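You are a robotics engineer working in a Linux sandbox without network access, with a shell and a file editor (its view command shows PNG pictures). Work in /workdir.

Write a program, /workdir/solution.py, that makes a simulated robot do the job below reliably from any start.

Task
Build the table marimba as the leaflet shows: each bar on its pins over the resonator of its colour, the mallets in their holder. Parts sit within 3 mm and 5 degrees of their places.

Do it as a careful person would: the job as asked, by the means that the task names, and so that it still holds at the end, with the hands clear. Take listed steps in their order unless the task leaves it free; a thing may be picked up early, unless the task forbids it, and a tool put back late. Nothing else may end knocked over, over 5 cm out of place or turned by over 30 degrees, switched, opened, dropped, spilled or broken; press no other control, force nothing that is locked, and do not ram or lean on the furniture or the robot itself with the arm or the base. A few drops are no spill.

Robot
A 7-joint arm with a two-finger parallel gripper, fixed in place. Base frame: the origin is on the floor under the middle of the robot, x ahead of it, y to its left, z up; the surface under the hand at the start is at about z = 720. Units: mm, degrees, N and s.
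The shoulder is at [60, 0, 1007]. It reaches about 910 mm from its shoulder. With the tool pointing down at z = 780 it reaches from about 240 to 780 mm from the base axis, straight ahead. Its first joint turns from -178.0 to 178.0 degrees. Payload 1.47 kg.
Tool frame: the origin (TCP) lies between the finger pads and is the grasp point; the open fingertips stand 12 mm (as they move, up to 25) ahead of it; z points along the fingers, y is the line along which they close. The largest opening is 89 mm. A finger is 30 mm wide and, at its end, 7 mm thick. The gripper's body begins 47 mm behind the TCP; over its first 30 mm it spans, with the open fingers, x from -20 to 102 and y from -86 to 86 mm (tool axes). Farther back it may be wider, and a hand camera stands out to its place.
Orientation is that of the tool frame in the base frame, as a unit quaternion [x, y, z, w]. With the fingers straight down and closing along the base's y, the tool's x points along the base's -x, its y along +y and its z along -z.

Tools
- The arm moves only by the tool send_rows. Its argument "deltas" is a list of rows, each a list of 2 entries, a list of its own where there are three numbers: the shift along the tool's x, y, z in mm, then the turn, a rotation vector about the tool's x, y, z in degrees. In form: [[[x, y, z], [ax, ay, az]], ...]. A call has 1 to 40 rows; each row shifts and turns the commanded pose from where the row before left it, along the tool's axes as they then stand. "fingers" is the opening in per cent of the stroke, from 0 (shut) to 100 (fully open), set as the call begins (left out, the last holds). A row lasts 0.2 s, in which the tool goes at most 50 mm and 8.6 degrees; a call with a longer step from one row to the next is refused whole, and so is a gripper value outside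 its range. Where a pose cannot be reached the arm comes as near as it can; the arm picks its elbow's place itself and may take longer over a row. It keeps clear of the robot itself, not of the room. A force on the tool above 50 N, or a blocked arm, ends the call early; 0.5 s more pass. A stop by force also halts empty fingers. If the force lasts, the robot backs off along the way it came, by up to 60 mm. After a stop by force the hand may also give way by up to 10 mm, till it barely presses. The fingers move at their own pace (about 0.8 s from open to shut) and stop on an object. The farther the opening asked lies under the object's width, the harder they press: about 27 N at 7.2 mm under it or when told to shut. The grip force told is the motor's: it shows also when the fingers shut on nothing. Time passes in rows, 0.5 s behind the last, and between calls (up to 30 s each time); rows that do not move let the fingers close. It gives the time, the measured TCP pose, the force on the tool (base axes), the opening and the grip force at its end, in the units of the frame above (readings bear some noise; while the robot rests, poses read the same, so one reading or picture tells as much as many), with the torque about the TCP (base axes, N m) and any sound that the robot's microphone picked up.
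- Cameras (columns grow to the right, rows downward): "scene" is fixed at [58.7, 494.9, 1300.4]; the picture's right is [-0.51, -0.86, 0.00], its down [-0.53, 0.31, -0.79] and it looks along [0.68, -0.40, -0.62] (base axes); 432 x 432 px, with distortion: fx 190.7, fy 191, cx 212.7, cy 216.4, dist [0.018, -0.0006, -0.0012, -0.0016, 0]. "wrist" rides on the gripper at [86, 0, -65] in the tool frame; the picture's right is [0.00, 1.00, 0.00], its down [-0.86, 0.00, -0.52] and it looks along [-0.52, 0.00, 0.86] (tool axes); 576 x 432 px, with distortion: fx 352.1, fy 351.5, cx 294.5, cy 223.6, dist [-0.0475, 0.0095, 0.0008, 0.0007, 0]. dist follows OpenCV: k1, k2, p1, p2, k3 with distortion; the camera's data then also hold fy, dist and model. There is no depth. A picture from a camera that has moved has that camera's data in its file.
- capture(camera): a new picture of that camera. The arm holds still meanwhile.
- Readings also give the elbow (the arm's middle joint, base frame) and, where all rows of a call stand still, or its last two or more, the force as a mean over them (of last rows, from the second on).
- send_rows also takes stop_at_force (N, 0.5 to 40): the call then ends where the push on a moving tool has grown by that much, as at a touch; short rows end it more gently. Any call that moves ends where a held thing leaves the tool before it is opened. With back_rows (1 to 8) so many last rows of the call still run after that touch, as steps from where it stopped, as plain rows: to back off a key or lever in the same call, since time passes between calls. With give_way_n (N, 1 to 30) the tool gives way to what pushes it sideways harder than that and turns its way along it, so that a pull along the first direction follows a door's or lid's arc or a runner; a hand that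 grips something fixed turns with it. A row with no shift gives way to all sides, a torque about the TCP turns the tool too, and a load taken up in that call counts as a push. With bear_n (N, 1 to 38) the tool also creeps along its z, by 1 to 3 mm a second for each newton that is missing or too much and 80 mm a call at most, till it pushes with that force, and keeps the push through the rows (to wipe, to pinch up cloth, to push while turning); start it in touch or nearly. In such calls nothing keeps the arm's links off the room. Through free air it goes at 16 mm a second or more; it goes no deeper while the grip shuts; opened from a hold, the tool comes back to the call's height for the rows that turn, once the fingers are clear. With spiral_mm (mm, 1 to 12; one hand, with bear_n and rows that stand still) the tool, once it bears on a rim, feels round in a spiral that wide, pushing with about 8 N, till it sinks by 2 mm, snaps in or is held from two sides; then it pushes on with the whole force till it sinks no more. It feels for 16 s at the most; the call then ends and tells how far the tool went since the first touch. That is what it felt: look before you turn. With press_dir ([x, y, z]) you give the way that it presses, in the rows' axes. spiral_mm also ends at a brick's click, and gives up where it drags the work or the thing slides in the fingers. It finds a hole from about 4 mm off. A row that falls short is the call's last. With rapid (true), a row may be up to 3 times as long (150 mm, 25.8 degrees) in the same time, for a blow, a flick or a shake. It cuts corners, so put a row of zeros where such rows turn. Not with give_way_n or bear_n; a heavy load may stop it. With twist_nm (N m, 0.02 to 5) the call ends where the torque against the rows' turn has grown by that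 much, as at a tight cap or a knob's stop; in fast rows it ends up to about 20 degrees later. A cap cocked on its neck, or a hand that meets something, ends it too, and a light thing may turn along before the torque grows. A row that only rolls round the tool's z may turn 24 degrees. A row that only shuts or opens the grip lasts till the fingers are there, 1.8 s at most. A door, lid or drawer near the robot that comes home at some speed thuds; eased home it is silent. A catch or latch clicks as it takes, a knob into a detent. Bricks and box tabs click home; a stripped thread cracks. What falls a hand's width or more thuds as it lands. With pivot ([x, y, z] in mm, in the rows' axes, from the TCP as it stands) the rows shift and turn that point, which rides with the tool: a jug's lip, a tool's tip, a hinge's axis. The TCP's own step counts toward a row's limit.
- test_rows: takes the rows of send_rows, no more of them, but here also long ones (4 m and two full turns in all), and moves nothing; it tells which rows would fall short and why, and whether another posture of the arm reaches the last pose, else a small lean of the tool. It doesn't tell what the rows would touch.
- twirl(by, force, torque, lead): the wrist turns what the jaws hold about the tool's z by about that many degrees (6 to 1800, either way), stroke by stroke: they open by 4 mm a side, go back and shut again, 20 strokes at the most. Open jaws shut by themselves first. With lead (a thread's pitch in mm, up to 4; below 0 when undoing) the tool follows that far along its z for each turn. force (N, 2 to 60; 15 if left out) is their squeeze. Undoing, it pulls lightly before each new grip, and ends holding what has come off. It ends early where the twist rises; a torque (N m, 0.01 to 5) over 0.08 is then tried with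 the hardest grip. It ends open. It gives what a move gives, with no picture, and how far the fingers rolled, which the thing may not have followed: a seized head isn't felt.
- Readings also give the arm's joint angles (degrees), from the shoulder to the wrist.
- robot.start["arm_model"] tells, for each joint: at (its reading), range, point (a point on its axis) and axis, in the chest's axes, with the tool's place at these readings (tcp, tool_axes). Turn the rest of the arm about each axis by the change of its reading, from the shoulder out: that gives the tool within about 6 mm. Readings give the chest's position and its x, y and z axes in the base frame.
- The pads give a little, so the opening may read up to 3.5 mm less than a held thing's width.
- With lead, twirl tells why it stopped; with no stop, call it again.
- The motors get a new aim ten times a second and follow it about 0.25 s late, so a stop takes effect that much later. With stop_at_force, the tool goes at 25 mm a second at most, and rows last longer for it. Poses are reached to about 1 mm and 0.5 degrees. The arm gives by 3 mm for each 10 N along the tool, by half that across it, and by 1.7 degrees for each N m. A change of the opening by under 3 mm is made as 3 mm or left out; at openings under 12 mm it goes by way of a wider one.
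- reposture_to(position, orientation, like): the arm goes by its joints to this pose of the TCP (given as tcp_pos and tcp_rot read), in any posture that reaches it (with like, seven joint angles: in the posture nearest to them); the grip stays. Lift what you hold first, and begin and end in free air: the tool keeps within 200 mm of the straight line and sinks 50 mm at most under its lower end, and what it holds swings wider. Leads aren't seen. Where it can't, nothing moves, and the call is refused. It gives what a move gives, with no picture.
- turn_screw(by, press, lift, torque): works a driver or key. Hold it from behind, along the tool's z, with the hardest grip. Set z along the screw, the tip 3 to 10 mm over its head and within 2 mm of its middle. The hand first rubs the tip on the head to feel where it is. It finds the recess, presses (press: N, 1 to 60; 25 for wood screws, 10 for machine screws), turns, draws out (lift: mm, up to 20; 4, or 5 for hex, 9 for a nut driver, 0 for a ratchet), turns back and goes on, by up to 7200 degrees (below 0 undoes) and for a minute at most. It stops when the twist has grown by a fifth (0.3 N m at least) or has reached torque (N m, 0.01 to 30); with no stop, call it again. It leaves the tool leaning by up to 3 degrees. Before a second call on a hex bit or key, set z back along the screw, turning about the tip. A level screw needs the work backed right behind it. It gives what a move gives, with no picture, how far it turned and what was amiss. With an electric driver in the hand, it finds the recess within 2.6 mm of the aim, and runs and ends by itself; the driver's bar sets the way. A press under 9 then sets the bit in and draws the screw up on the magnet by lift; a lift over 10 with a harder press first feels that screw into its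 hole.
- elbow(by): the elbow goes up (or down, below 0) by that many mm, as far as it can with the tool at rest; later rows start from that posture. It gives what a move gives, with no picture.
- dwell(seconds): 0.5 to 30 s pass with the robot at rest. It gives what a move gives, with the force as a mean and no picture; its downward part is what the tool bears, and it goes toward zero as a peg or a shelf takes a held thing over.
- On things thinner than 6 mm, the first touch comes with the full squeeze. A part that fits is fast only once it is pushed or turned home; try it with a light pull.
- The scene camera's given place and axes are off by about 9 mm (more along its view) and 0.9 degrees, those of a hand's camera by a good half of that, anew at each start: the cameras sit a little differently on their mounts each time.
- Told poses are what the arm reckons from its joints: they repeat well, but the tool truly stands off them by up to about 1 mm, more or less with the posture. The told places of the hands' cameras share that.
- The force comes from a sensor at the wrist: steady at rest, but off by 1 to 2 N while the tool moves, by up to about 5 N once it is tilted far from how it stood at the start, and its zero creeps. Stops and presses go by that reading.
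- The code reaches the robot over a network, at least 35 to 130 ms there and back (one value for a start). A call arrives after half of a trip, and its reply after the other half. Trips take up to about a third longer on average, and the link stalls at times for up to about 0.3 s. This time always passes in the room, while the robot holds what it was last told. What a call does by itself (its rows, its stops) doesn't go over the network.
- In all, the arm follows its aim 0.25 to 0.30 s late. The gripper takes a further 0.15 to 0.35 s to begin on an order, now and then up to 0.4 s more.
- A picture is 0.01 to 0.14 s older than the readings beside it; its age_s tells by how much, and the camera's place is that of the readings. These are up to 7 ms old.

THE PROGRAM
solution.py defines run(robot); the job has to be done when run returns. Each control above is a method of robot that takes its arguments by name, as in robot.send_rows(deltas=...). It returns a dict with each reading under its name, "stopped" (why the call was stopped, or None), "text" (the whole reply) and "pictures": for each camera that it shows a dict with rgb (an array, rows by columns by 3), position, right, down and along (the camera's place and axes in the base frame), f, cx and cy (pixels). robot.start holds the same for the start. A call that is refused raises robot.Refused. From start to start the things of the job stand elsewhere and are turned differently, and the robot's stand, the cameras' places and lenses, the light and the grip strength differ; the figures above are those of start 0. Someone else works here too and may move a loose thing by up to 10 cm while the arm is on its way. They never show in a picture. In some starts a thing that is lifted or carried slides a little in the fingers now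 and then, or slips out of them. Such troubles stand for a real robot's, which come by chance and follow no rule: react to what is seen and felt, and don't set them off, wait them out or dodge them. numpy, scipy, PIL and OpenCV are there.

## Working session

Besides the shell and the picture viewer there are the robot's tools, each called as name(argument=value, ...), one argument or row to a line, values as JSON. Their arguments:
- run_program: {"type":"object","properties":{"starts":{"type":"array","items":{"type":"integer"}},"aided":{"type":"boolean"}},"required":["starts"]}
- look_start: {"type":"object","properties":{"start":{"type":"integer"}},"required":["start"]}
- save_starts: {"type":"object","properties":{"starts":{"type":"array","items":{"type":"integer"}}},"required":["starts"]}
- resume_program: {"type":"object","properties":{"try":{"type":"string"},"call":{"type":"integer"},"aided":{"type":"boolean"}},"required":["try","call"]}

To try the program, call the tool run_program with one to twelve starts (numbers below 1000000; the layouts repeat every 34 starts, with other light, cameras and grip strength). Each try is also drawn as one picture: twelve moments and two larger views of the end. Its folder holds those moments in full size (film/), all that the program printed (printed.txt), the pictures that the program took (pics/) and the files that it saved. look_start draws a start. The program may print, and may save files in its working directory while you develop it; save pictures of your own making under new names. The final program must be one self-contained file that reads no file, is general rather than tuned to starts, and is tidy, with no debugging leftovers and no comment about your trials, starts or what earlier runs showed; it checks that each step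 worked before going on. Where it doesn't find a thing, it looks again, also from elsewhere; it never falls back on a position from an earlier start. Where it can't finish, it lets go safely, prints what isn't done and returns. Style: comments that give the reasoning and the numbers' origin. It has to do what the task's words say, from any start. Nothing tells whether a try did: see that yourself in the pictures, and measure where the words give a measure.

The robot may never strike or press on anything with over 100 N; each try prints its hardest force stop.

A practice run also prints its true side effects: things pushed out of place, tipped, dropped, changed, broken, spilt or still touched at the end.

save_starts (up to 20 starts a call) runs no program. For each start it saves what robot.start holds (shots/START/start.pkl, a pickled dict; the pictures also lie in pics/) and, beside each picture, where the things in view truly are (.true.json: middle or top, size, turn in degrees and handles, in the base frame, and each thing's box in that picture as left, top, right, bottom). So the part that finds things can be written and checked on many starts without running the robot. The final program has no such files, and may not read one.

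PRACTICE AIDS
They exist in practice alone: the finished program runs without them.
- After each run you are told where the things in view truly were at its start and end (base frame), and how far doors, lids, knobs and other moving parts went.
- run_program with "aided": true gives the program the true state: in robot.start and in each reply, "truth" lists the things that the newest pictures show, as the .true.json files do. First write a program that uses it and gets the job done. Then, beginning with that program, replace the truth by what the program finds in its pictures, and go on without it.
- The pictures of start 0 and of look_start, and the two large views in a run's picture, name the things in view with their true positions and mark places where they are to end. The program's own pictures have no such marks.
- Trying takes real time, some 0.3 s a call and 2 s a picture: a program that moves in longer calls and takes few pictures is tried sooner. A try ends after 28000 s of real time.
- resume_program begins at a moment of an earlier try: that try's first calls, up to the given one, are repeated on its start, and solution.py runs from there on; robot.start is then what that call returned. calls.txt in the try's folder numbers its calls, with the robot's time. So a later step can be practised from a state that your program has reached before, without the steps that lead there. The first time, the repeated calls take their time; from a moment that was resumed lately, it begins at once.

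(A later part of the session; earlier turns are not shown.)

```bash
cd /workdir && cat src/a_geometry.py src/b_shapes.py
```

```text
"""Builds the table marimba: resonators, front panel, pin rails, bars, mallets, in the leaflet's order.

Every part is a known solid. Colour says roughly where it is; fitting its edges to the wrist camera's
pictures says where it is to a few tenths of a millimetre, on the table, in the fingers and in its place.
Grips are chosen by trying the hand's shape against everything seen. Parts are lowered by feel.
Units are mm, degrees and N. A pose is a 4 x 4 matrix in the base frame unless said otherwise.
"""
import collections
import itertools

import cv2
import numpy as np
from scipy.spatial.transform import Rotation

# ---------------------------------------------------------------------------------------------- geometry

X, Y, Z = np.eye(3)


def rot(vector):
    """The rotation matrix of a rotation vector in degrees."""
    return cv2.Rodrigues(np.radians(np.asarray(vector, float)))[0]


def rot_vector(matrix):
    return Rotation.from_matrix(matrix).as_rotvec(degrees=True)


def pose(place=(0, 0, 0), axes=np.eye(3)):
    matrix = np.eye(4)
    matrix[:3, :3], matrix[:3, 3] = axes, place
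    return matrix


def turn(vector):
    return pose(axes=rot(vector))


def inverse(matrix):
    return pose(-matrix[:3, :3].T @ matrix[:3, 3], matrix[:3, :3].T)


def apply(matrix, points):
    """Carries points (n, 3) by one pose, or by each of a stack of poses."""
    return np.asarray(points, float) @ np.swapaxes(matrix[..., :3, :3], -1, -2) + (
        matrix[..., None, :3, 3] if matrix.ndim > 2 else matrix[:3, 3])


def nudge(matrix, shift, vector=(0, 0, 0)):
    """The pose shifted, and turned about its own origin, along the base's axes."""
    return pose(matrix[:3, 3] + shift, rot(vector) @ matrix[:3, :3])


def difference(start, end):
    """The shift and the turn, along the base's axes, that nudge start into end."""
    return end[:3, 3] - start[:3, 3], rot_vector(end[:3, :3] @ start[:3, :3].T)


def apart(one, other):
    return tuple(np.linalg.norm(part) for part in difference(one, other))


def unit(vectors):
    return vectors / (np.linalg.norm(vectors, axis=-1, keepdims=True) + 1e-12)


def angle(one, other):
    return np.degrees(np.arccos(np.clip(unit(one) @ unit(other), -1, 1)))


class Boxes:
    """A set of oriented boxes: what hides things from the camera and what the hand may hit."""

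    def __init__(self, middle, axes, half):
        self.middle, self.axes, self.half = middle, axes, half

    @staticmethod
    def of(spans):
        """From rows of (x0, x1, y0, y1, z0, z1)."""
        spans = np.array(spans, float).reshape(-1, 3, 2)
        return Boxes(spans.mean(2), np.tile(np.eye(3), (len(spans), 1, 1)), np.ptp(spans, axis=2) / 2)

    @staticmethod
    def join(sets):
        sets = [Boxes.of([])] + list(sets)
        return Boxes(*(np.concatenate([getattr(s, field) for s in sets]) for field in ("middle", "axes", "half")))

    def at(self, matrix):
        return Boxes(apply(matrix, self.middle), matrix[:3, :3] @ self.axes, self.half)

    def pick(self, which):
        return Boxes(self.middle[which], self.axes[which], self.half[which])

    def grown(self, by):
        return Boxes(self.middle, self.axes, self.half + by)

    def lowest(self, poses):
        """The height of the lowest point, with the set carried to a pose or to each of many."""
        reach = (abs(poses[..., None, 2:3, :3] @ self.axes)[..., 0, :] * self.half).sum(-1)
        return (apply(poses, self.middle)[..., 2] - reach).min(-1)

    def hide(self, eye, points):
        """Which points lie behind a box. Boxes are shrunk a little so that none hides its own surface."""
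        if not len(points):
            return np.zeros(0, bool)
        rays = points - eye
        way = unit(rays.mean(0))
        to_box = self.middle - eye
        spread = np.arccos(np.clip(unit(rays) @ way, -1, 1)).max()
        size = np.arcsin(np.minimum(np.linalg.norm(self.half, axis=1) / np.linalg.norm(to_box, axis=1), 1))
        near = self.pick((np.arccos(np.clip(unit(to_box) @ way, -1, 1)) < spread + size) | (size > 1.5))
        origin = np.einsum("mi,mij->mj", eye - near.middle, near.axes)[:, None]
        along = rays @ near.axes + 1e-9
        half = near.half[:, None] - 0.3
        one, other = (-half - origin) / along, (half - origin) / along
        enter, leave = np.minimum(one, other).max(2), np.maximum(one, other).min(2)
        return ((enter < leave) & (enter < 1) & (leave > 0)).any(0)

    def gaps(self, others, poses, far=25.0):
        """For this set carried to each of the poses, the least gap to the others (below 0: overlap).

        The gap is the widest one along the 15 separating axes of two boxes, so it never overstates.
        """
        poses = np.asarray(poses).reshape(-1, 4, 4)
        least = np.full(len(poses), float(far))
        middle = apply(poses, self.middle)
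        radius = np.linalg.norm(self.half, axis=1)
        if not len(poses) or not len(others.middle):
            return least
        span = np.einsum("mij,mj->mi", abs(others.axes), others.half) + radius.max() + far
        others = others.pick(((others.middle + span > middle.min((0, 1))) &
                              (others.middle - span < middle.max((0, 1)))).all(1))
        local = np.einsum("nkmi,mij->nkmj", middle[:, :, None] - others.middle, others.axes)
        outside = np.linalg.norm(np.maximum(abs(local) - others.half, 0), axis=3)
        n, k, m = np.nonzero(outside < radius[:, None] + far)
        t, a, b = local[n, k, m], others.half[m], self.half[k]
        r = np.swapaxes(others.axes[m], 1, 2) @ poses[n, :3, :3] @ self.axes[k]
        size = abs(r)
        gap = np.maximum((abs(t) - a - np.einsum("nij,nj->ni", size, b)).max(1),
                         (abs(np.einsum("ni,nij->nj", t, r)) - b - np.einsum("ni,nij->nj", a, size)).max(1))
        for i, j in itertools.product(range(3), repeat=2):
            i1, i2, j1, j2 = (i + 1) % 3, (i + 2) % 3, (j + 1) % 3, (j + 2) % 3
            length = np.hypot(r[:, i1, j], r[:, i2, j])
            cross = (abs(t[:, i2] * r[:, i1, j] - t[:, i1] * r[:, i2, j])
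                     - a[:, i1] * size[:, i2, j] - a[:, i2] * size[:, i1, j]
                     - b[:, j1] * size[:, i, j2] - b[:, j2] * size[:, i, j1])
            gap = np.where(length > 0.01, np.maximum(gap, cross / np.maximum(length, 0.01)), gap)
        np.minimum.at(least, n, gap)
        return least


# ------------------------------------------------------------------------------------------------ shapes
# The kit's sizes are measured, by edge fits to pictures from many sides; they hold to about 0.2 mm.

COLOURS = ["red", "orange", "yellow", "green", "teal", "blue", "purple"]    # the leaflet's order, left to right
PAINTS = COLOURS + ["rosewood", "mahogany", "pale", "felt", "black", "grey", "paper"]


class Shape:
    """A solid as the camera sees it (edges, painted spots) and as the hand meets it (boxes)."""

    def __init__(self, step):
        self.step = step        # spacing of the sample points on edges
        self.edges = []         # rows: point, tangent, the two faces' normals, 1 if it shows only as an outline
        self.spots = []         # rows: point, normal, index of the paint
        self.boxes = []

    def line(self, start, end, one=Z, other=Z, outline=False):
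        start, end = np.array(start, float), np.array(end, float)
        count = max(1, round(np.linalg.norm(end - start) / self.step))
        for share in (np.arange(count) + 1) / (count + 1):
            self.edges.append(np.r_[start + share * (end - start), unit(end - start), one, other, outline])

    def loop(self, corners, normal=Z):
        for start, end in zip(corners, np.roll(corners, -1, 0)):
            self.line(start, end, normal, normal)

    def loft(self, rings, ends=(True, True), smooth=False):
        """The edges of a solid through rings of corners, given from the top down and anticlockwise."""
        rings = np.array(rings, float)
        ahead = np.roll(rings, -1, 1)
        sides = unit(np.cross(rings[1:] + ahead[1:] - rings[:-1] - ahead[:-1], (ahead - rings)[:-1]))
        faces = [np.tile(Z, (rings.shape[1], 1)), *sides, np.tile(-Z, (rings.shape[1], 1))]
        for level, corner in np.ndindex(rings.shape[:2]):
            last = level == len(rings) - 1
            if (level or ends[0]) and (not last or ends[1]):
                self.line(rings[level, corner], ahead[level, corner],
                          faces[level][corner], faces[level + 1][corner], smooth)
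            if not last:
                self.line(rings[level, corner], rings[level + 1, corner],
                          sides[level, corner], sides[level, corner - 1], smooth)

    def block(self, x0, x1, y0, y1, z0, z1, foot=True):
        self.boxes.append((x0, x1, y0, y1, z0, z1))
        self.loft([oblong(x0, x1, y0, y1, z1), oblong(x0, x1, y0, y1, z0)], (True, foot))

    def paint(self, name, xs, ys, zs, normal=Z):
        for point in itertools.product(xs, ys, zs):
            self.spots.append(np.r_[point, normal, PAINTS.index(name)])

    def paint_round(self, name, half, across, zs):
        """Spots on the four sides of a square tube."""
        for side in (1, -1):
            self.paint(name, [side * half], across, zs, side * X)
            self.paint(name, across, [side * half], zs, side * Y)

    def done(self):
        self.edges, self.spots = np.array(self.edges), np.array(self.spots).reshape(-1, 7)
        self.boxes = Boxes.of(self.boxes)
        self.corners = np.array(list(itertools.product(*zip(self.edges[:, :3].min(0), self.edges[:, :3].max(0)))))
        return self


def oblong(x0, x1, y0, y1, z):
    return np.array([(x0, y0, z), (x1, y0, z), (x1, y1, z), (x0, y1, z)], float)


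def square(half, z, y=0):
    return oblong(-half, half, y - half, y + half, z)


def circle(radius, z, x=0, y=0, corners=12):
    way = np.arange(corners) * 2 * np.pi / corners
    return np.c_[x + radius * np.cos(way), y + radius * np.sin(way), np.full(corners, z)]


# The frame's origin is on the table, under its middle hole; x points away from the player and y to the left.
TABLE_Z = 720.0         # as the task says; the fit refines it
TRAY_TOP, RACK_TOP, WALL_TOP, DOWEL_TOP, SLOT_FLOOR, HOLDER_TOP = 9.0, 124.0, 130.0, 141.0, 78.0, 87.0
PITCH = 45.0            # of holes, pins and bars
SLOT_X = -66.0
RAIL_X, RAIL_SLOPE = 40.0, 0.06     # the rails lie at x = +-(40 + 0.06 y)
RAIL_HOLE = 172.3
HOLDER_X, HOLDER_Y, HOLDER_DEPTH = 24.0, -197.0, 29.0


def frame_shape():
    shape = Shape(7)
    for side in (1, -1):
        inner, outer = side * 165.2, side * 178.8
        shape.boxes.append((-77.7, 77.7, *sorted((inner, outer)), 47, WALL_TOP))
        shape.loft([oblong(-77.7, 77.7, *sorted((inner, outer)), z) for z in (WALL_TOP, 47)], (True, False))
        slot = [(SLOT_X + dx, y, WALL_TOP) for dx, y in ((-3.8, inner), (-3.8, side * 170), (3.8, side * 170),
                                                         (3.8, inner))]
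        for start, end in zip(slot, slot[1:]):
            shape.line(start, end)
        for x in (1, -1):
            shape.boxes.append((*sorted((x * 50, x * 78)), *sorted((inner, outer)), TRAY_TOP, 47))
            dowel = x * (RAIL_X + RAIL_SLOPE * side * 172)
            shape.boxes.append((dowel - 3.5, dowel + 3.5, side * 172 - 3.5, side * 172 + 3.5, WALL_TOP, DOWEL_TOP))
            shape.line((x * 24.95, 0, RACK_TOP), (x * 24.95, inner, RACK_TOP), Z, x * X)
        shape.loop(circle(4.5, HOLDER_TOP, side * HOLDER_X, HOLDER_Y))
        shape.paint("mahogany", (-55, -15, 15, 70), [side * 172], [WALL_TOP])
        shape.paint("grey", (-30, 0), (side * 40, side * 90), [TRAY_TOP])
    for hole in range(-3, 4):
        shape.loop(square(13.6, RACK_TOP, hole * PITCH))
        shape.paint("mahogany", (-19, 19), [hole * PITCH], [RACK_TOP])
    shape.paint("mahogany", [0], np.arange(-2.5, 3) * PITCH, [RACK_TOP])
    shape.boxes += [(-25, 25, -165, 165, RACK_TOP - 7, RACK_TOP), (55, 63, -165, 165, 81, 100)]
    shape.block(-39.8, 39.8, -208, -178.8, 52, HOLDER_TOP)
    return shape.done()


def tray_boxes():
    """The table and the kit's tray, which holds the frame in corner blocks, about the frame's origin."""
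    spans = [(-330, 480, -700, 700, -60, 0), (-230, 110, -450, 440, -10, TRAY_TOP),
             (-7, 37, 218, 427, 0, 39), (-7, 37, -392, -238, 0, 39), (-70, 30, -443, -417, 0, 39)]     # stands
    for x in (-88, -173):
        spans += [(x - 4, x + 4, 217, 425, 0, 16), (x - 4, x + 4, -394, -238, 0, 16)]    # ribs under the bars
    for x, y in itertools.product((1, -1), repeat=2):
        spans.append((*sorted((x * 64, x * 86)), *sorted((y * 164, y * 187)), 0, 19))    # corner blocks
        spans.append((*sorted((-124 + x * 3.5, -124 + x * 10)), y * 125 - 16, y * 125 + 6, 0, 24))  # panel's clips
    return Boxes.of(spans)


COLLAR = 12.0


def resonator_shape(colour):
    """A square tube with a blunt point; the origin is in the middle of the collar's top."""
    length = 105 - 8 * COLOURS.index(colour)
    shape = Shape(4.5)
    shape.loft([square(16, 0), square(16, -COLLAR)])
    shape.loft([square(13, -COLLAR), square(13, 20 - length), square(4, -length)], (False, True))
    shape.loop(square(10, 0))
    shape.boxes = [(-16, 16, -16, 16, -COLLAR, 0), (-13, 13, -13, 13, 20 - length, -COLLAR),
                   (-8, 8, -8, 8, 8 - length, 20 - length), (-4, 4, -4, 4, -length, 8 - length)]
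    shape.paint(colour, (-13, 13), (-13, 0, 13), [0])
    shape.paint(colour, [0], (-13, 13), [0])
    shape.paint_round(colour, 16, (-11, 0, 11), [-6])
    shape.paint_round("pale", 13, (-6, 6), np.linspace(-22, 22 - length, 3))
    shape.length, shape.ends = length, np.outer((-COLLAR, 20 - length), Z)
    return shape.done()


def bar_shape(colour):
    """Lies along x; the origin is its middle."""
    rank = COLOURS.index(colour)
    half, hole = 85.6 - 4.82 * rank, RAIL_X + RAIL_SLOPE * PITCH * (3 - rank)
    shape = Shape(6)
    shape.block(-half, half, -13.9, 13.9, -6, 6)
    for end, side in itertools.product((1, -1), repeat=2):
        shape.loop(circle(3.55, side * 6, end * hole, corners=10), side * Z)
        shape.line((end * 12.5, -14, side * 6), (end * 12.5, 14, side * 6), side * Z, side * Z)
        shape.paint(colour, [end * 7], (-8, 0, 8), [side * 6], side * Z)
        shape.paint(colour, [end * 7], [side * 14], [0], side * Y)
        shape.paint("rosewood", (end * 21, end * (half - 7)), (-8, 8), [side * 6], side * Z)
        shape.paint("rosewood", (end * 21, end * (half - 7)), [side * 14], [0], side * Y)
    shape.length, shape.ends = 2 * half, np.outer((hole, -hole), X)
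    return shape.done()


PIN = 19.0      # how far a pin stands out of its rail


def rail_shape():
    """Lies along x; the origin is the middle of the wood."""
    shape = Shape(8)
    shape.block(-184, 184, -7.1, 7.1, -7, 7)
    shape.loop(oblong(-151, 151, -3.7, 3.7, 7))
    for end in (1, -1):
        shape.loop(circle(4.2, 7, end * RAIL_HOLE))
        shape.paint("pale", (end * 160, end * 180), [0], [7])
        shape.paint("pale", np.arange(-160, 161, 40), [end * 7], [0], end * Y)
    for x in np.arange(-3, 4) * PITCH * RAIL_HOLE / 172:
        shape.loft([circle(2, z, x, corners=8) for z in (7 + PIN - 3, 8)], (False, False), smooth=True)
        shape.boxes.append((x - 2, x + 2, -2, 2, 7, 7 + PIN))
    shape.paint("felt", np.r_[np.arange(-3, 3) * PITCH + 15, np.arange(-3, 3) * PITCH + 30], [0], [7])
    shape.length, shape.ends = 368, np.outer((RAIL_HOLE, -RAIL_HOLE), X)
    return shape.done()


def panel_shape():
    """Stands along x on its long edge; the origin is its middle. Both faces bear the same inlay."""
    shape = Shape(8)
    shape.block(-168.9, 168.9, -3.05, 3.05, -24, 24)
    for side in (1, -1):
        shape.paint("pale", np.linspace(-160, 160, 12), [0], [side * 24], side * Z)
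    shape.length, shape.ends = 338, np.outer((167, -167), X)
    return shape.done()


def mallet_shape():
    """A 7 mm stick under a barrel-shaped head; the origin is the head's middle."""
    shape = Shape(9)
    shape.loft([circle(radius, z, corners=16) for radius, z in
                ((9, 12), (11.4, 7), (12, 0), (11.4, -7), (9, -12))], smooth=True)
    shape.loft([circle(3.5, z, corners=16) for z in (-12, -147)], (False, True), smooth=True)
    shape.boxes = [(-8, 8, -8, 8, -11.5, 11.5), (-11, 11, -4.5, 4.5, -7, 7), (-4.5, 4.5, -11, 11, -7, 7),
                   (-2.4, 2.4, -2.4, 2.4, -147, -12)]
    shape.paint("black", (-5, 5), (-5, 5), [12])
    shape.paint_round("black", 11.5, [0], (-4, 4))
    shape.paint_round("pale", 3.5, [0], np.linspace(-30, -110, 4))
    shape.length, shape.ends = 159, np.outer((-147, -118), Z)
    return shape.done()


def leaflet_shape():
    """An A3 sheet on a stand; the origin is the middle of its lower edge and z runs up the sheet."""
    shape = Shape(12)
    shape.loop(np.array([(0, -210, 0), (0, 210, 0), (0, 210, 297), (0, -210, 297)]), -X)
    shape.paint("paper", [0], np.linspace(-200, 200, 15), (4, 75), -X)
    shape.paint("paper", [0], (-206, 206), np.linspace(20, 200, 6), -X)
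    shape.boxes = [(0, 60, -212, 212, -5, 300)]
    return shape.done()


LEAFLET_LEAN = 28.5


FRAME, LEAFLET, TRAY, NOTHING = frame_shape(), leaflet_shape(), tray_boxes(), Boxes.of([])
BESIDE_TRAY = Boxes.of([(-330, 400, 465, 700, 0, 100), (-330, 400, -700, -460, 0, 100)])    # other things may lie here


def fingertip(opening):
    """How far the fingertips stand ahead of the TCP: they ride on 55 mm links, from 12 mm when open to 25."""
    return np.sqrt(55 ** 2 - (opening / 2 - 9.04) ** 2) - 29.64


def finger_boxes(opening):
    """Each finger is a 7 mm plate with a narrower backing, a knuckle and a link (tool frame)."""
    tip, spans = fingertip(opening), []
    for side in (1, -1):
        for half, inner, outer, front, back in ((16, 0, 7, 2.5, 38), (13, 0, 7, 0, 2.5), (9, 7, 12.5, 10.5, 42),
                                                (14, 0, 21, 38, 58), (8, 10, 33, 48, 62), (8, 10, 43, 60, 90)):
            spans.append((-half, half, *sorted((side * (opening / 2 + inner), side * (opening / 2 + outer))),
                          tip - back, tip - front))
    return Boxes.of(spans)


# The palm, the wrist, the box on the palm's back and the camera on its bracket, which slants by 31 degrees.
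PALM = Boxes.join([Boxes.of([(-30, 30, -57, 57, -90, -47), (-39, 39, -55, 55, -170, -90),
                             (-50, 50, -58, 58, -310, -170), (-62, -30, -19, 19, -128, -84)]),
                   Boxes.of([(-16, 16, -17, 17, -42, -8), (-78, -16, -8, 8, -37, -22)]).at(
                       pose((86.25, 0, -64.65), rot(-31.12 * Y)))])


def hand_boxes(opening):
    return Boxes.join([finger_boxes(opening), PALM])
```

```bash
cd /workdir && cat src/c_seeing.py
```

```text
# ------------------------------------------------------------------------------------------------ seeing

# The wrist camera's told place on the tool, as in the task; its axes are right, down and along.
MOUNT = pose((86.25, 0, -64.65), rot(-31.12 * Y) @ rot(90 * Z))

# Per paint: hue in degrees, its tolerance, the range of saturation and the range of brightness.
TINTS = {"red": (1, 6, 0.4, 1, 0.28, 1), "orange": (32, 5, 0.45, 1, 0.5, 1), "yellow": (54, 6, 0.4, 1, 0.45, 1),
         "green": (115, 20, 0.25, 1, 0.2, 1), "teal": (176, 14, 0.3, 1, 0.25, 1), "blue": (227, 12, 0.25, 1, 0.18, 1),
         "purple": (288, 18, 0.22, 1, 0.18, 1), "rosewood": (11, 7, 0.25, 0.9, 0.07, 0.78),
         "mahogany": (25, 5, 0.35, 0.7, 0.4, 1), "pale": (44, 14, 0.12, 0.75, 0.3, 1),
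         "felt": (2, 7, 0.45, 0.9, 0.35, 0.85), "black": (0, 360, 0, 1, 0, 0.3), "grey": (0, 360, 0, 0.18, 0.3, 1),
         "paper": (0, 360, 0, 0.15, 0.55, 1)}


def facing(points, normals, eye):
    """The cosine between each normal and the way to the eye, or to each of several eyes."""
    distance = np.sqrt((eye ** 2).sum(-1, keepdims=True) - 2 * eye @ points.T + (points ** 2).sum(1))
    return (eye @ normals.T - (points * normals).sum(1)) / distance


def edges_showing(edges, eye):
    """Which edge samples face the eye. A face seen all but edge on blurs its two edges into one: they are left out."""
    one, other = facing(edges[:, :3], edges[:, 6:9], eye), facing(edges[:, :3], edges[:, 9:12], eye)
    sharp = (np.maximum(one, other) > 0.1) & (abs(np.minimum(one, other) - 0.03) > 0.025)
    return np.where(edges[:, 12] > 0, one * other < 0, sharp)


def spots_showing(spots, eye):
    return facing(spots[:, :3], spots[:, 3:6], eye) > 0.25


class Picture:
    """A picture of the wrist camera. mount_error is the camera's true pose in its told one."""

    def __init__(self, data, opening, mount_error):
        self.rgb = np.asarray(data["rgb"], np.float32)
        self.focal = np.array([data["f"], data.get("fy", data["f"])])
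        self.centre = np.array([data["cx"], data["cy"]])
        self.dist = np.array(data.get("dist", np.zeros(5)), float)
        self.size = np.array(self.rgb.shape[1::-1])
        axes = Rotation.from_matrix(np.c_[data["right"], data["down"], data["along"]]).as_matrix()
        self.told = pose(data["position"], axes)
        self.tool = self.told @ inverse(MOUNT)
        self.camera = self.told @ mount_error
        self.fingers = finger_boxes(opening).grown(0.8).at(self.tool)
        self._paints = self._slopes = None

    @property
    def eye(self):
        return self.camera[:3, 3]

    def project(self, points):
        """Pixels of points, and which of them lie in the picture."""
        x, y, depth = (self.camera[:3, :3].T @ (points - self.eye).reshape(-1, 3).T).astype(np.float32)
        x, y = x / np.maximum(depth, 1), y / np.maximum(depth, 1)
        k1, k2, p1, p2, k3, fx, fy, cx, cy = np.r_[self.dist, self.focal, self.centre].tolist()
        r2 = np.minimum(x * x + y * y, 2)
        gain = 1 + r2 * (k1 + r2 * (k2 + r2 * k3)) + 2 * p1 * y + 2 * p2 * x
        column, row = (x * gain + p2 * r2) * fx + cx, (y * gain + p1 * r2) * fy + cy
        inside = (depth > 20) & (column > 3) & (row > 3) & (column < self.size[0] - 4) & (row < self.size[1] - 4)
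        return np.c_[column, row].reshape(*points.shape[:-1], 2), inside.reshape(points.shape[:-1])

    def rays(self, pixels):
        matrix = np.array([[self.focal[0], 0, self.centre[0]], [0, self.focal[1], self.centre[1]], [0, 0, 1]])
        flat = cv2.undistortPoints(np.asarray(pixels, float).reshape(-1, 1, 2), matrix, self.dist)[:, 0]
        return unit(np.c_[flat, np.ones(len(flat))] @ self.camera[:3, :3].T)

    def sees(self, points, boxes):
        return self.project(points)[1] & ~Boxes.join([boxes, self.fingers]).hide(self.eye, points)

    def clear_down_to(self, height, boxes):
        """The pixels through which the camera sees down to a height, worked out on an 8 pixel grid."""
        columns, rows = np.meshgrid(*(np.arange(4, size, 8) for size in self.size))
        rays = self.rays(np.c_[columns.ravel(), rows.ravel()])
        ends = self.eye + rays * np.clip((height - self.eye[2]) / np.minimum(rays[:, 2:], -0.1), 1, None)
        clear = ~Boxes.join([boxes, self.fingers]).hide(self.eye, ends).reshape(columns.shape)
        return cv2.resize(clear.astype(np.uint8), tuple(self.size), interpolation=cv2.INTER_NEAREST) > 0

    @property
    def paints(self):
        """Per paint, a map of how well each pixel agrees with it, from 0 to 1."""
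        if self._paints is None:
            hue, saturation, value = cv2.split(cv2.cvtColor(cv2.GaussianBlur(self.rgb / 255, (0, 0), 0.8),
                                                            cv2.COLOR_RGB2HSV))
            maps = []
            for name in PAINTS:
                middle, width, s0, s1, v0, v1 = TINTS[name]
                off = np.maximum(abs((hue - middle + 180) % 360 - 180) - width, 0) / 3
                if name == "orange":        # shade turns it towards red, and glare towards yellow
                    off[(saturation > 0.72) & (value > 0.45) & (hue > 19) & (hue < middle)] = 0
                    off[(value > 0.985) & (hue > middle) & (hue < 53)] = 0
                off += (np.maximum(np.where(value > 0.985, s0 / 2, s0) - saturation, 0) +
                        np.maximum(saturation - s1, 0)) / 0.1
                off += (np.maximum(v0 - value, 0) + np.maximum(value - v1, 0)) / 0.1
                maps.append(np.exp(-off * off).astype(np.float16))
            self._paints = np.array(maps)
        return self._paints

    @property
    def slopes(self):
        """Per direction (8 of them), a map of how much the colour steps that way within about 3 pixels."""
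        if self._slopes is None:
            soft = cv2.GaussianBlur(self.rgb, (0, 0), 1.0)
            across, down = (cv2.Sobel(soft, cv2.CV_32F, *order, scale=1 / 8) for order in ((1, 0), (0, 1)))
            xx, xy, yy = ((one * other).sum(2) for one, other in ((across, across), (across, down), (down, down)))
            strength = np.minimum(np.sqrt(xx + yy) / 16, 1)
            way = np.arctan2(2 * xy, xx - yy) / 2
            self._slopes = np.array([cv2.GaussianBlur(cv2.dilate(strength * np.cos(way - np.pi * k / 8) ** 8,
                                                                 np.ones((3, 3))), (0, 0), 1.5)
                                     for k in range(8)], np.float16)
        return self._slopes

    def edge_points(self, edges, at, boxes):
        """Of a shape's edge samples, those in sight: their index, pixel and normal in the picture."""
        points = apply(at, edges[:, :3])
        index = np.nonzero(edges_showing(edges, apply(inverse(at), self.eye)))[0]
        index = index[self.sees(points[index], boxes)]
        pixels = self.project(points[index])[0]
        tangents = unit(self.project(points[index] + edges[index, 3:6] @ at[:3, :3].T)[0] - pixels)
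        return index, pixels, tangents[:, ::-1] * (1, -1)

    def find_edges(self, pixels, normals, reach):
        """Along each normal, the offset to the best colour step within reach pixels (nan if there is none)."""
        if not len(pixels):
            return np.zeros(0)
        steps = np.arange(-reach - 1, reach + 1.01, 0.5)
        line = pixels[:, None] + steps[:, None] * normals[:, None]
        aside = normals[:, None, ::-1] * (1, -1)
        profile = sum(cv2.remap(self.rgb, (line + k * aside).astype(np.float32), None, cv2.INTER_CUBIC,
                                borderMode=cv2.BORDER_REPLICATE) for k in (-1, 0, 1)) / 3
        # Steps are taken relative to the brightness, so that edges in shade count as well.
        slope = np.linalg.norm(profile[:, 2:] - profile[:, :-2], axis=2)
        contrast = slope[:, 1:-1] / (0.35 + profile[:, 2:-2].max(2) / 255)
        peak = (slope[:, 1:-1] >= slope[:, 2:]) & (slope[:, 1:-1] >= slope[:, :-2]) & (contrast > 9)
        merit = peak * np.minimum(contrast, 40) * np.exp(-(steps[2:-2] / reach) ** 2)
        rows, best = np.arange(len(pixels)), merit.argmax(1)
        before, top, after = (slope[rows, best + k] for k in range(3))
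        offset = steps[best + 2] + 0.25 * (before - after) / np.minimum(before - 2 * top + after, -1e-6)
        return np.where(merit.max(1) > 0, offset, np.nan)

    def measure(self, shape, at, boxes, reach):
        """Edge samples found in the picture: their places, how far off each is (pixels), and how that
        changes as the point moves (pixels per mm, base axes)."""
        index, pixels, normals = self.edge_points(shape.edges, at, boxes)
        offset = self.find_edges(pixels, normals, reach)
        found = np.isfinite(offset)
        points = apply(at, shape.edges[index[found], :3])
        local = (points - self.eye) @ self.camera[:3, :3]
        scaled = normals[found] * self.focal / local[:, 2:]
        change = np.c_[scaled, -(scaled * local[:, :2]).sum(1) / local[:, 2]] @ self.camera[:3, :3].T
        return points, offset[found], change


def pose_rows(points, change, origin, axes=np.eye(3)):
    """How edge offsets change with a shift (mm) and a turn (degrees) about origin, both along axes."""
    return np.c_[change @ axes, np.radians(np.cross(points - origin, change)) @ axes]


def robust_step(rows, offsets, reach, stiffness, pull):
    """A Gauss-Newton step that heeds outliers little; a prior of that stiffness pulls it towards pull."""
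    step = np.zeros(rows.shape[1])
    for scale in (0.7, 0.4, 0.25):
        weight = 1 / (1 + ((offsets - rows @ step) / (scale * reach)) ** 2)
        step = np.linalg.solve(rows.T @ (rows * weight[:, None]) + np.diag(stiffness),
                               rows.T @ (weight * offsets) + stiffness * pull)
    return step


LOOSE = (8, 8, 8, 10, 10, 10)               # how far a pose may stray from its guess: mm along, degrees about
LEVEL = (8, 8, 2, 0.05, 0.05, 5)            # the same for a thing that stands on the table
FINE = (3, 2, 2)                            # search widths in pixels, one per round, from a good guess
WIDE = (7, 6, 4, 4, 3, 2, 2)


def fit(shape, guess, pictures, boxes, reaches=WIDE, play=LOOSE, axes=np.eye(3)):
    """Moves a shape till its edges lie on those of the pictures."""
    at = guess
    for reach in reaches:
        hiding = Boxes.join([boxes, shape.boxes.at(at)])
        points, offsets, change = (np.concatenate(part) for part in
                                   zip(*(picture.measure(shape, at, hiding, reach) for picture in pictures)))
        pull = (np.array(difference(at, guess)) @ axes).ravel()
        step = robust_step(pose_rows(points, change, at[:3, 3], axes), offsets, reach,
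                           1 / np.square(play, dtype=float), pull)
        at = nudge(at, axes @ step[:3], axes @ step[3:])
    return at


class Match:
    """How well pictures bear out a shape at a pose: shares of its edges and paints that are found."""

    def __init__(self, shape, at, pictures, boxes, within=1.0):
        hiding = Boxes.join([boxes, shape.boxes.at(at)])
        hits, agreement, names = [], [], []
        points = apply(at, shape.spots[:, :3])
        for picture in pictures:
            _, pixels, normals = picture.edge_points(shape.edges, at, hiding)
            hits.append(np.nan_to_num(abs(picture.find_edges(pixels, normals, 2)), nan=9) < within)
            showing = spots_showing(shape.spots, apply(inverse(at), picture.eye))
            index = np.nonzero(showing & picture.sees(points, hiding))[0]
            column, row = np.rint(picture.project(points[index])[0]).astype(int).T
            names.append(shape.spots[index, 6].astype(int))
            agreement.append(picture.paints[names[-1], row, column].astype(float))
        hits, agreement, names = (np.concatenate(part) for part in (hits, agreement, names))
        self.count = len(hits)
        self.edges = hits.sum() / (len(hits) + 4)
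        # The shape's first paint is the one that tells it from others; out of sight, it counts as doubtful.
        shares = [agreement[names == name].mean() for name in set(names) if (names == name).sum() > 2]
        self.paint = min(shares + [1.0 if (names == shape.spots[0, 6]).sum() > 2 else 0.2])
        self.score = self.edges + 0.4 * self.paint
        # A thing that is there shows over two thirds of its edges; by chance, up to about half are found.
        self.good = self.score > 0.92 and self.paint > 0.15


class Search:
    """A quick and forgiving Match for many poses at once, all of them about the given height."""

    def __init__(self, shape, pictures, boxes, height):
        self.shape, self.pictures, self.boxes = shape, pictures, boxes
        samples = 200 if shape.edges[:, 12].all() else 80       # of a round thing's edges few show at a time
        self.edges = shape.edges[np.random.default_rng(0).permutation(len(shape.edges))[:samples]]
        self.clear = [picture.clear_down_to(height + 35, boxes) for picture in pictures]

    def scores(self, poses):
        if len(poses) > 2000:
            return np.concatenate([self.scores(poses[k:k + 2000]) for k in range(0, len(poses), 2000)])
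        edges, spots, sums = self.edges, self.shape.spots, np.zeros((4, len(poses)))
        for picture, clear in zip(self.pictures, self.clear):
            eyes = np.einsum("ni,nij->nj", picture.eye - poses[:, :3, 3], poses[:, :3, :3])

            def look(points, showing):
                pixels, inside = picture.project(apply(poses, points))
                column, row = np.moveaxis(np.rint(pixels * inside[..., None]).astype(int), -1, 0)
                return pixels, row, column, showing & inside & clear[row, column]

            pixels, row, column, seen = look(edges[:, :3], edges_showing(edges, eyes))
            tangent = picture.project(apply(poses, edges[:, :3] + edges[:, 3:6]))[0] - pixels
            way = np.rint(np.arctan2(tangent[..., 0], -tangent[..., 1]) * 8 / np.pi).astype(int) % 8
            sums[:2] += (picture.slopes[way, row, column] * seen).sum(1, dtype=float), seen.sum(1)
            _, row, column, seen = look(spots[:, :3], spots_showing(spots, eyes))
            sums[2:] += (picture.paints[spots[:, 6].astype(int), row, column] * seen).sum(1, dtype=float), seen.sum(1)
        return sums[0] / (sums[1] + 8) + sums[2] / (sums[3] + 4)

    def best(self, poses, spread=(4, 4, 4, 6, 6, 6), keep=5):
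        """The best few of the guesses that differ, each bettered by random trials (spread: mm, degrees)."""
        corners = apply(poses, self.shape.corners)
        scores, chosen = self.scores(poses), []
        while len(chosen) < keep and scores.max() > 0:
            chosen.append(scores.argmax())
            scores[np.linalg.norm(corners - corners[chosen[-1]], axis=2).max(1) < 15] = 0
        poses, random = poses[chosen or [0]], np.random.default_rng(0)
        for scale in (1, 1, 0.6, 0.35):
            steps = random.normal(size=(60, 6)) * spread * scale
            steps[0] = 0
            trials = np.repeat(poses[:, None], len(steps), 1)
            trials[..., :3, :3] = Rotation.from_rotvec(steps[:, 3:], degrees=True).as_matrix() @ trials[..., :3, :3]
            trials[..., :3, 3] += steps[:, :3]
            scores = self.scores(trials.reshape(-1, 4, 4)).reshape(len(poses), -1)
            poses = trials[np.arange(len(poses)), scores.argmax(1)]
        return poses[np.argsort(-scores.max(1))], -np.sort(-scores.max(1))


def spread_over(places, turns):
    """Every one of the places with every one of the rotation matrices."""
    poses = np.tile(np.eye(4), (len(places), len(turns), 1, 1))
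    poses[..., :3, :3], poses[..., :3, 3] = np.array(turns), np.array(places)[:, None]
    return poses.reshape(-1, 4, 4)


def lattice(*values):
    return np.array(list(itertools.product(*values)), float)


def find_frame(picture, near, reach, yaws):
    """The frame's pose as one picture has it, looked for within reach of a pose, and its Match."""
    steps = np.arange(-reach, reach + 1, 4.0)
    search = Search(FRAME, [picture], NOTHING, TABLE_Z + RACK_TOP)
    guesses = spread_over(near[:3, 3] + lattice(steps, steps, [0]), [rot(yaw * Z) @ near[:3, :3] for yaw in yaws])
    fits = [fit(FRAME, guess, [picture], NOTHING, play=(10, 10, 10, 0.7, 0.7, 2))
            for guess in search.best(guesses, (3, 3, 5, 0, 0, 1), keep=3)[0]]
    return max(((at, Match(FRAME, at, [picture], NOTHING)) for at in fits), key=lambda pair: pair[1].score)


def calibrate(at, pictures):
    """Fits the frame's pose and the camera's seat on its mount together, to pictures from several sides.

    Each told camera pose may be off by itself too, by up to a millimetre. The mount is off by about 5 mm
    and half a degree, as the task says: too far for the edge search, so each picture is first lined up
    with the frame by itself. Gives the pose and the mount's error, or None.
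    """
    used, own, mount_error = [], [], np.eye(4)
    for picture in pictures:
        picture.camera = picture.told
        seen_at, match = find_frame(picture, at, 24, [0])
        if match.edges > 0.75 and match.count > 80:
            error = inverse(picture.told) @ at @ inverse(seen_at) @ picture.told
            used.append(picture)
            own.append(np.r_[error[:3, 3], rot_vector(error[:3, :3])])
    if len(used) < 3:
        return None
    own = np.array(own)
    play = np.r_[20, 20, 5, 0.05, 0.05, 5, 8, 8, 8, 1, 1, 1, np.tile([0.4] * 3 + [0.07] * 3, len(used))]
    for reach in (4, 4, 3, 3, 2, 2):
        rows, offsets = [], []
        for k, picture in enumerate(used):
            picture.camera = picture.told @ pose(own[k, :3], rot(own[k, 3:])) @ mount_error
            points, offset, change = picture.measure(FRAME, at, FRAME.boxes.at(at), reach)
            row = np.zeros((len(points), len(play)))
            row[:, :6] = pose_rows(points, change, at[:3, 3])
            row[:, 6:12] = row[:, 12 + 6 * k:18 + 6 * k] = -pose_rows(points, change, picture.eye,
                                                                      picture.camera[:3, :3])
            rows.append(row)
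            offsets.append(offset)
        pull = -np.r_[0, 0, at[2, 3] - TABLE_Z, rot_vector(at[:3, :3])[:2], 0,
                      mount_error[:3, 3], rot_vector(mount_error[:3, :3]), own.ravel()]
        step = robust_step(np.vstack(rows), np.concatenate(offsets), reach, 1 / play ** 2, pull)
        at = nudge(at, step[:3], step[3:6])
        mount_error = mount_error @ pose(step[6:9], rot(step[9:12]))
        own += step[12:].reshape(-1, 6)
    for picture in pictures:
        if picture not in used:
            picture.camera = picture.told @ mount_error
    return (at, mount_error) if Match(FRAME, at, used, NOTHING).edges > 0.8 else None
```

```bash
cd /workdir && cat src/d_finding.py src/e_arm.py
```

```text
# ----------------------------------------------------------------------------------------------- finding


class Part:
    """One of the kit's loose parts: its shape, where it was last seen (or None) and whether it is built in."""

    def __init__(self, kind, shape, colour=None):
        self.kind, self.shape, self.colour = kind, shape, colour
        self.name = f"{colour} {kind}" if colour in COLOURS else kind
        self.at, self.done = None, False
        self.grips = self.seen = self.origin = None
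        self.moves = 0

    def ways_to_lie(self):
        """Rotations that the part may rest in, near enough for a search to take over."""
        if self.kind == "bar":
            return [rot(yaw * Z) @ rot(pitch * Y) @ rot(roll * X)
                    for yaw, pitch, roll in lattice(range(0, 180, 9), (-9, 0, 9), (-22, 0, 22, 90))]
        rolls = range(0, 90, 15) if self.kind == "resonator" else [0]
        standing = [rot(tip * X) @ rot(roll * Z) for tip in (0, 180) for roll in rolls]
        return standing + [rot(yaw * Z) @ rot(tilt * Y) for yaw, tilt in lattice(range(0, 360, 10), (8, 72, 88, 104))]


def patch_rays(picture, paint):
    """The rays to the patches of a paint, each patch's width and area per mm of its distance, and its purity.

    Paint is purer than wood of the same hue, and black purer than shade: cutting at several levels of purity
    parts a patch from such neighbours in any light.
    """
    soft = cv2.GaussianBlur(picture.rgb, (0, 0), 0.8) / 255
    purity = 0.9 - 3 * soft.max(2) if paint == "black" else np.ptp(soft, axis=2)
    rows = [np.zeros((0, 6))]
    for level in (0, 0.3, 0.42, 0.54, 0.66):
        mask = (picture.paints[PAINTS.index(paint)] > 0.5) & (purity > level)
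        _, labels, stats, _ = cv2.connectedComponentsWithStats(mask.astype(np.uint8))
        mean = np.bincount(labels.ravel(), purity.ravel()) / np.maximum(stats[:, 4], 1)
        rows.append(np.c_[stats, mean][1:][stats[1:, 4] > 25])
    rows = np.vstack(rows)
    rows = rows[rows[:, 4] > 0.25 * rows[:, 2:4].max(1) ** 2]       # not a streak
    rays = picture.rays(rows[:, :2] + (rows[:, 2:4] - 1) / 2) if len(rows) else np.zeros((0, 3))
    return rays, rows[:, 2:4].max(1) / picture.focal[0], rows[:, 4] / picture.focal[0] ** 2, rows[:, 5]


def colour_seeds(paint, pictures, boxes, around, reach):
    """Where rays to patches of a paint meet, within reach of a place, each with one of its rays; likeliest first."""
    patches = [patch_rays(picture, paint) for picture in pictures]
    heights = TABLE_Z + np.arange(6, 230, 3.0)
    seeds = []
    for picture, found in zip(pictures, patches):
        for ray, width, area, purity in zip(*found):
            depth = (heights - picture.eye[2]) / min(ray[2], -0.1)
            points = picture.eye + depth[:, None] * ray
            # A band, a collar, a head or half a bar shows as a patch 12 to 80 mm across.
            points = points[(area * depth ** 2 > 70) & (width * depth > 12) & (width * depth < 80) & (depth > 60) &
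                            (np.linalg.norm(points[:, :2] - around[:2], axis=1) < reach)]
            if not len(points):
                continue
            votes = np.zeros((2, len(points)))
            for other, (rays, *_) in zip(pictures, patches):
                miss = np.linalg.norm(np.cross((points - other.eye)[:, None], rays), axis=2).min(1, initial=99)
                vote = np.exp(-(miss / 9) ** 2)
                votes += vote, np.maximum(other.sees(points, boxes), vote)
            merit = votes[0] / (votes[1] + 1)
            seeds.append((merit.max() + purity * (paint in COLOURS), points[merit.argmax()], ray))
    chosen = []
    for _, point, ray in sorted(seeds, key=lambda seed: -seed[0]):
        if all(np.linalg.norm(point - other) > 14 for other, _ in chosen):
            chosen.append((point, ray))
    return chosen[:8 if paint in COLOURS else 24]


def colour_guesses(part, paint, seed, ray):
    """The part with its painted spot at the seed, or farther along the ray so that it rests on table or tray."""
    guesses = spread_over([seed - 3 * Z], part.ways_to_lie())
    if part.kind == "resonator":
        guesses = guesses @ pose(COLLAR / 2 * Z)
    if paint == "rosewood":             # the patch is the wood on one side of the band
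        guesses = np.concatenate([guesses @ pose(end * (part.shape.length / 4 + 6) * X) for end in (1, -1)])
    above = part.shape.boxes.lowest(guesses) - TABLE_Z - TRAY_TOP / 2
    resting = guesses.copy()
    resting[:, :3, 3] += above[:, None] * ray / -min(ray[2], -0.1)
    return np.concatenate([guesses[above > -12], resting])


def line_guesses(part, pictures, around, reach):
    """Poses of a rail or the panel along each long straight edge in the pictures."""
    # Each way to lie: the roll about the part's length, its middle's height and its upper edges' height.
    ways = [(0, 7, 14), (90, 7, 14), (-90, 7, 14)] if part.kind == "rail" else [(0, 24, 48), (90, 3, 6)]
    guesses = []
    for picture in pictures:
        outline = cv2.Canny(cv2.GaussianBlur(picture.rgb, (0, 0), 0.8).astype(np.uint8), 50, 110)
        lines = cv2.HoughLinesP(outline, 1, np.pi / 360, 50, minLineLength=70, maxLineGap=8)
        for ends, (roll, middle, top), floor in itertools.product([] if lines is None else lines, ways, (0, TRAY_TOP)):
            rays = picture.rays(ends)
            one, other = picture.eye + rays * (TABLE_Z + floor + top - picture.eye[2]) / np.minimum(rays[:, 2:], -0.1)
            slack = (part.shape.length - np.linalg.norm(other - one)) / 2
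            if not -10 < slack < 130:
                continue
            along = unit(other - one)
            axes = np.c_[along, np.cross(Z, along), Z]
            side = abs(part.shape.corners[0] @ rot(roll * X)[1]) if roll else abs(part.shape.corners[0, 1])
            offsets = lattice(np.arange(-max(slack, 0) - 4, max(slack, 0) + 5, 8), (-side, side), [middle - top])
            guesses.append(spread_over((one + other) / 2 + offsets @ axes.T, [axes @ rot(roll * X)]))
    guesses = np.concatenate(guesses) if guesses else np.zeros((0, 4, 4))
    return guesses[np.linalg.norm(guesses[:, :2, 3] - around[:2], axis=1) < reach]


def nearest_views(pictures, place, boxes, most=3):
    """The nearest few pictures that have a clear sight of a place."""
    probe = place + lattice((-15, 15), (-15, 15), [15])
    able = [picture for picture in pictures if picture.sees(probe, boxes).sum() > 1]
    return sorted(able, key=lambda picture: np.linalg.norm(picture.eye - place))[:most]


def settle(part, guess, pictures, boxes, play=LOOSE, reaches=WIDE):
    """Fits a loose part and settles what pictures leave open. Gives the pose and its Match."""
    at = fit(part.shape, guess, pictures, boxes, reaches, play)
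    if part.kind == "bar" and at[2, 2] < 0:
        at = at @ turn(180 * X)         # both faces look alike
    if part.kind == "mallet":           # its roll is free: x is made level
        level = unit(np.cross(Y if at[2, 2] > 0.9 else Z, at[:3, 2]))
        at = pose(at[:3, 3], np.c_[level, np.cross(at[:3, 2], level), at[:3, 2]])
    match = Match(part.shape, at, pictures, boxes)
    if part.kind == "resonator" and at[2, 2] > 0.95:
        # From above a lean is hard to tell, and a tube that stands on its point can hardly have one.
        upright = nudge(at, 0 * Z, np.degrees(np.cross(at[:3, 2], Z)))
        upright = fit(part.shape, upright, pictures, boxes, FINE, (*play[:3], 0.02, 0.02, 10))
        other = Match(part.shape, upright, pictures, boxes)
        if other.edges > match.edges - 0.1:
            return upright, other
    return at, match


def find(part, pictures, boxes, around, reach):
    """The poses within reach of a place that the pictures bear out for a part, each with its Match."""
    def tried(groups):
        rough = []
        for guesses, views, spread in groups:
            if views and len(guesses):
                search = Search(part.shape, views, boxes, np.median(guesses[:, 2, 3]))
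                rough += zip(*search.best(guesses, spread, 14 if len(groups) == 1 else 3))
        rough = [(guess, nearest_views(pictures, guess[:3, 3], boxes, 4))
                 for guess, _ in sorted(rough, key=lambda pair: -pair[1])[:14]]
        fits = [settle(part, guess, views, boxes) for guess, views in rough if views]
        return [(at, match) for at, match in fits if match.good and part.shape.boxes.lowest(at) > TABLE_Z - 6]

    if part.kind in ("rail", "panel"):
        views = nearest_views(pictures, around, boxes, 5) or pictures
        return tried([(line_guesses(part, views, around, reach), views, (5, 5, 2, 1, 1, 1))])
    # Glare can wash a colour out; a resonator's black mouth and a bar's dark wood still show then.
    for paint in [part.colour] + {"resonator": ["black"], "bar": ["rosewood"], "mallet": []}[part.kind]:
        found = tried([(colour_guesses(part, paint, seed, ray), nearest_views(pictures, seed, boxes), (4, 4, 4, 6, 6, 6))
                       for seed, ray in colour_seeds(paint, pictures, boxes, around, reach)])
        if found:
            break
    return found


def packed(part, frame, pictures, boxes):
    """The same as find, for the places that the tray has for rails, panel and mallets."""
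    if part.kind == "mallet":
        leans = [rot(lean) for lean in lattice(range(-4, 5, 2), range(-4, 5, 2), [0])]
        groups = [frame @ spread_over([(x, -430, TRAY_TOP + 1)], leans) @ pose(147 * Z) for x in (15, -55)]
    else:
        places = {"rail": [(-168, -5, TRAY_TOP + 7), (-210, -5, TRAY_TOP + 7)], "panel": [(-124, -5, TRAY_TOP + 24)]}
        groups = [frame @ spread_over([place], [rot(90 * Z)]) for place in places.get(part.kind, [])]
    found = []
    for guesses in groups:
        views = nearest_views(pictures, guesses[0, :3, 3], boxes, 4)
        if views:
            scores = Search(part.shape, views, boxes, guesses[0, 2, 3]).scores(guesses)
            found.append(settle(part, guesses[scores.argmax()], views, boxes))
    return [(at, match) for at, match in found if match.score > 1.1]


def find_leaflet(frame, pictures):
    """The leaflet stands behind the frame and leans away from it. Gives its pose and its Match."""
    boxes = FRAME.boxes.at(frame)
    guesses = frame @ spread_over(lattice(np.arange(90, 330, 8), np.arange(-300, 301, 10), [0]),
                                  [rot(yaw * Z) @ rot(LEAFLET_LEAN * Y) for yaw in range(-24, 25, 3)])
    guess = Search(LEAFLET, pictures, boxes, TABLE_Z).best(guesses, (4, 4, 1, 0, 0, 1), 4)[0][0]
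    at = fit(LEAFLET, guess, pictures, boxes, play=(10, 10, 3, 0.3, 2, 5))
    return at, Match(LEAFLET, at, pictures, boxes, within=2)


def kit():
    return ([Part("resonator", resonator_shape(colour), colour) for colour in COLOURS] +
            [Part("panel", panel_shape())] + [Part("rail", rail_shape()) for _ in range(2)] +
            [Part("bar", bar_shape(colour), colour) for colour in COLOURS] +
            [Part("mallet", mallet_shape(), "black") for _ in range(2)])


# --------------------------------------------------------------------------------------------------- arm


class Trouble(Exception):
    """A step did not work out. The job looks again and tries anew."""


def between(start, end, share):
    shift, vector = difference(start, end)
    return nudge(start, share * shift, share * vector)


def raised(matrix, height):
    return nudge(matrix, height * Z)


def rows_along(way):
    steps = [inverse(one) @ other for one, other in zip(way, way[1:])]
    return [[step[:3, 3].tolist(), rot_vector(step[:3, :3]).tolist()] for step in steps]


class Arm:
    """The arm's kinematics, the pose last commanded (aim) and the latest readings."""

    def __init__(self, robot):
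        self.robot, self.reading = robot, robot.start
        model, chest = robot.start["arm_model"], np.array(robot.start["chest position"])
        self.zero, self.points, self.axes = np.array(model["at"]), model["point"] + chest, unit(np.array(model["axis"]))
        self.tip = pose(model["tcp"] + chest, Rotation.from_matrix(np.transpose(model["tool_axes"])).as_matrix())
        # The model is good to 6 mm; near full stretch that is some 8 degrees of the elbow.
        self.limits = np.array(model["range"]) + np.outer((4, 4, 4, 9, 4, 4, 4), (1, -1))
        self.aim = self.tool

    @property
    def tool(self):
        return pose(self.reading["tcp_pos"], Rotation.from_quat(self.reading["tcp_rot"]).as_matrix())

    @property
    def joints(self):
        return np.array(self.reading["joint angles"], float)

    @property
    def opening(self):
        return self.reading["grip_width"]

    def chain(self, joints):
        """The tool's pose, and a point on each joint's axis and its direction, at these joint angles."""
        carried, points, axes = np.eye(4), [], []
        for point, axis, by in zip(self.points, self.axes, joints - self.zero):
            points.append(apply(carried, point))
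            axes.append(carried[:3, :3] @ axis)
            turned = rot(by * axis)
            carried = carried @ pose(point - turned @ point, turned)
        return carried @ self.tip, np.array(points), np.array(axes)

    def solve(self, target, joints):
        """Joint angles near the given ones that reach a pose, or None. The third joint, the spare one, stays."""
        joints = np.array(joints, float)
        for _ in range(30):
            tool, points, axes = self.chain(joints)
            shift, vector = difference(tool, target)
            error = np.r_[shift, 300 * np.radians(vector)]      # a turn counts as at a lever of 300 mm
            if np.linalg.norm(error) < 1:
                return joints
            jacobian = np.c_[np.cross(axes, tool[:3, 3] - points), 300 * axes].T * (1, 1, 0, 1, 1, 1, 1)
            step = np.degrees(jacobian.T @ np.linalg.solve(jacobian @ jacobian.T + 100 * np.eye(6), error))
            joints += step * min(1, 25 / abs(step).max())
        return None

    def allows(self, joints):
        return joints is not None and (joints > self.limits[:, 0]).all() and (joints < self.limits[:, 1]).all()

    def posture(self, path):
        """The joint angles at each pose of a path that the arm can follow with its elbow up, or None."""
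        target = path[0]
        wrist = apply(target, -247 * Z) - self.points[0]        # the wrist's joints lie 247 mm behind the TCP
        if np.linalg.norm(wrist) > 720:
            return None
        for swing in (0, 35, -35):
            joints = np.array([np.degrees(np.arctan2(wrist[1], wrist[0])) - swing / 3, 10, swing, 90, 0, 70, 0])
            roll = self.chain(joints)[0][:3, :3].T @ target[:3, :3]
            joints[6] = np.degrees(np.arctan2(roll[1, 0] - roll[0, 1], roll[0, 0] + roll[1, 1]))
            joints = self.solve(target, joints)
            if joints is None:
                return None
            joints[6] = (joints[6] + 180) % 360 - 180
            along = [joints]
            while self.allows(along[-1]) and len(along) < len(path):
                along.append(self.solve(path[len(along)], along[-1]))
            if self.allows(along[-1]):
                return np.array(along)
        return None

    def forearm(self, joints):
        """A box round the forearm, which is some 110 mm thick."""
        _, points, axes = self.chain(joints)
        return Boxes.of([(-55, 55, -60, 60, -330, 50)]).at(
            pose(points[5], np.c_[np.cross(axes[5], axes[4]), axes[5], axes[4]]))

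    def send(self, rows, **options):
        self.reading = self.robot.send_rows(deltas=rows, **options)
        return self.reading["stopped"]

    def slide(self, *targets, step=30.0, feel=None):
        """Goes in straight lines through poses, step mm a row. Says whether it got through.

        With feel it ends where the force has grown by that many N.
        """
        way = [self.aim]
        for target in targets:
            far, turned = apart(way[-1], target)
            count, start = max(1, int(np.ceil(max(far / step, turned / 6) - 0.01))), way[-1]
            way += [between(start, target, share) for share in np.arange(1, count + 1) / count]
        rows = rows_along(way)
        for first in range(0, len(rows), 40):
            if self.send(rows[first:first + 40], **({"stop_at_force": feel} if feel else {})):
                self.aim = self.tool
                return False
        self.aim = targets[-1]
        return True

    def swing(self, target, joints):
        """Goes to a pose by the joints."""
        try:
            self.reading = self.robot.reposture_to(position=target[:3, 3].tolist(), like=joints.tolist(),
                                                   orientation=Rotation.from_matrix(target[:3, :3]).as_quat().tolist())
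        except self.robot.Refused:
            return False
        self.aim = self.tool if self.reading["stopped"] else target
        return not self.reading["stopped"]

    def fingers(self, opening):
        """Sets the opening in mm; the stroke is 89 mm, and the fingers end 0.4 mm short of what is asked."""
        self.send([[[0, 0, 0], [0, 0, 0]]], fingers=float(np.clip((opening + 0.4) / 0.89, 0, 100)) if opening else 0)
```

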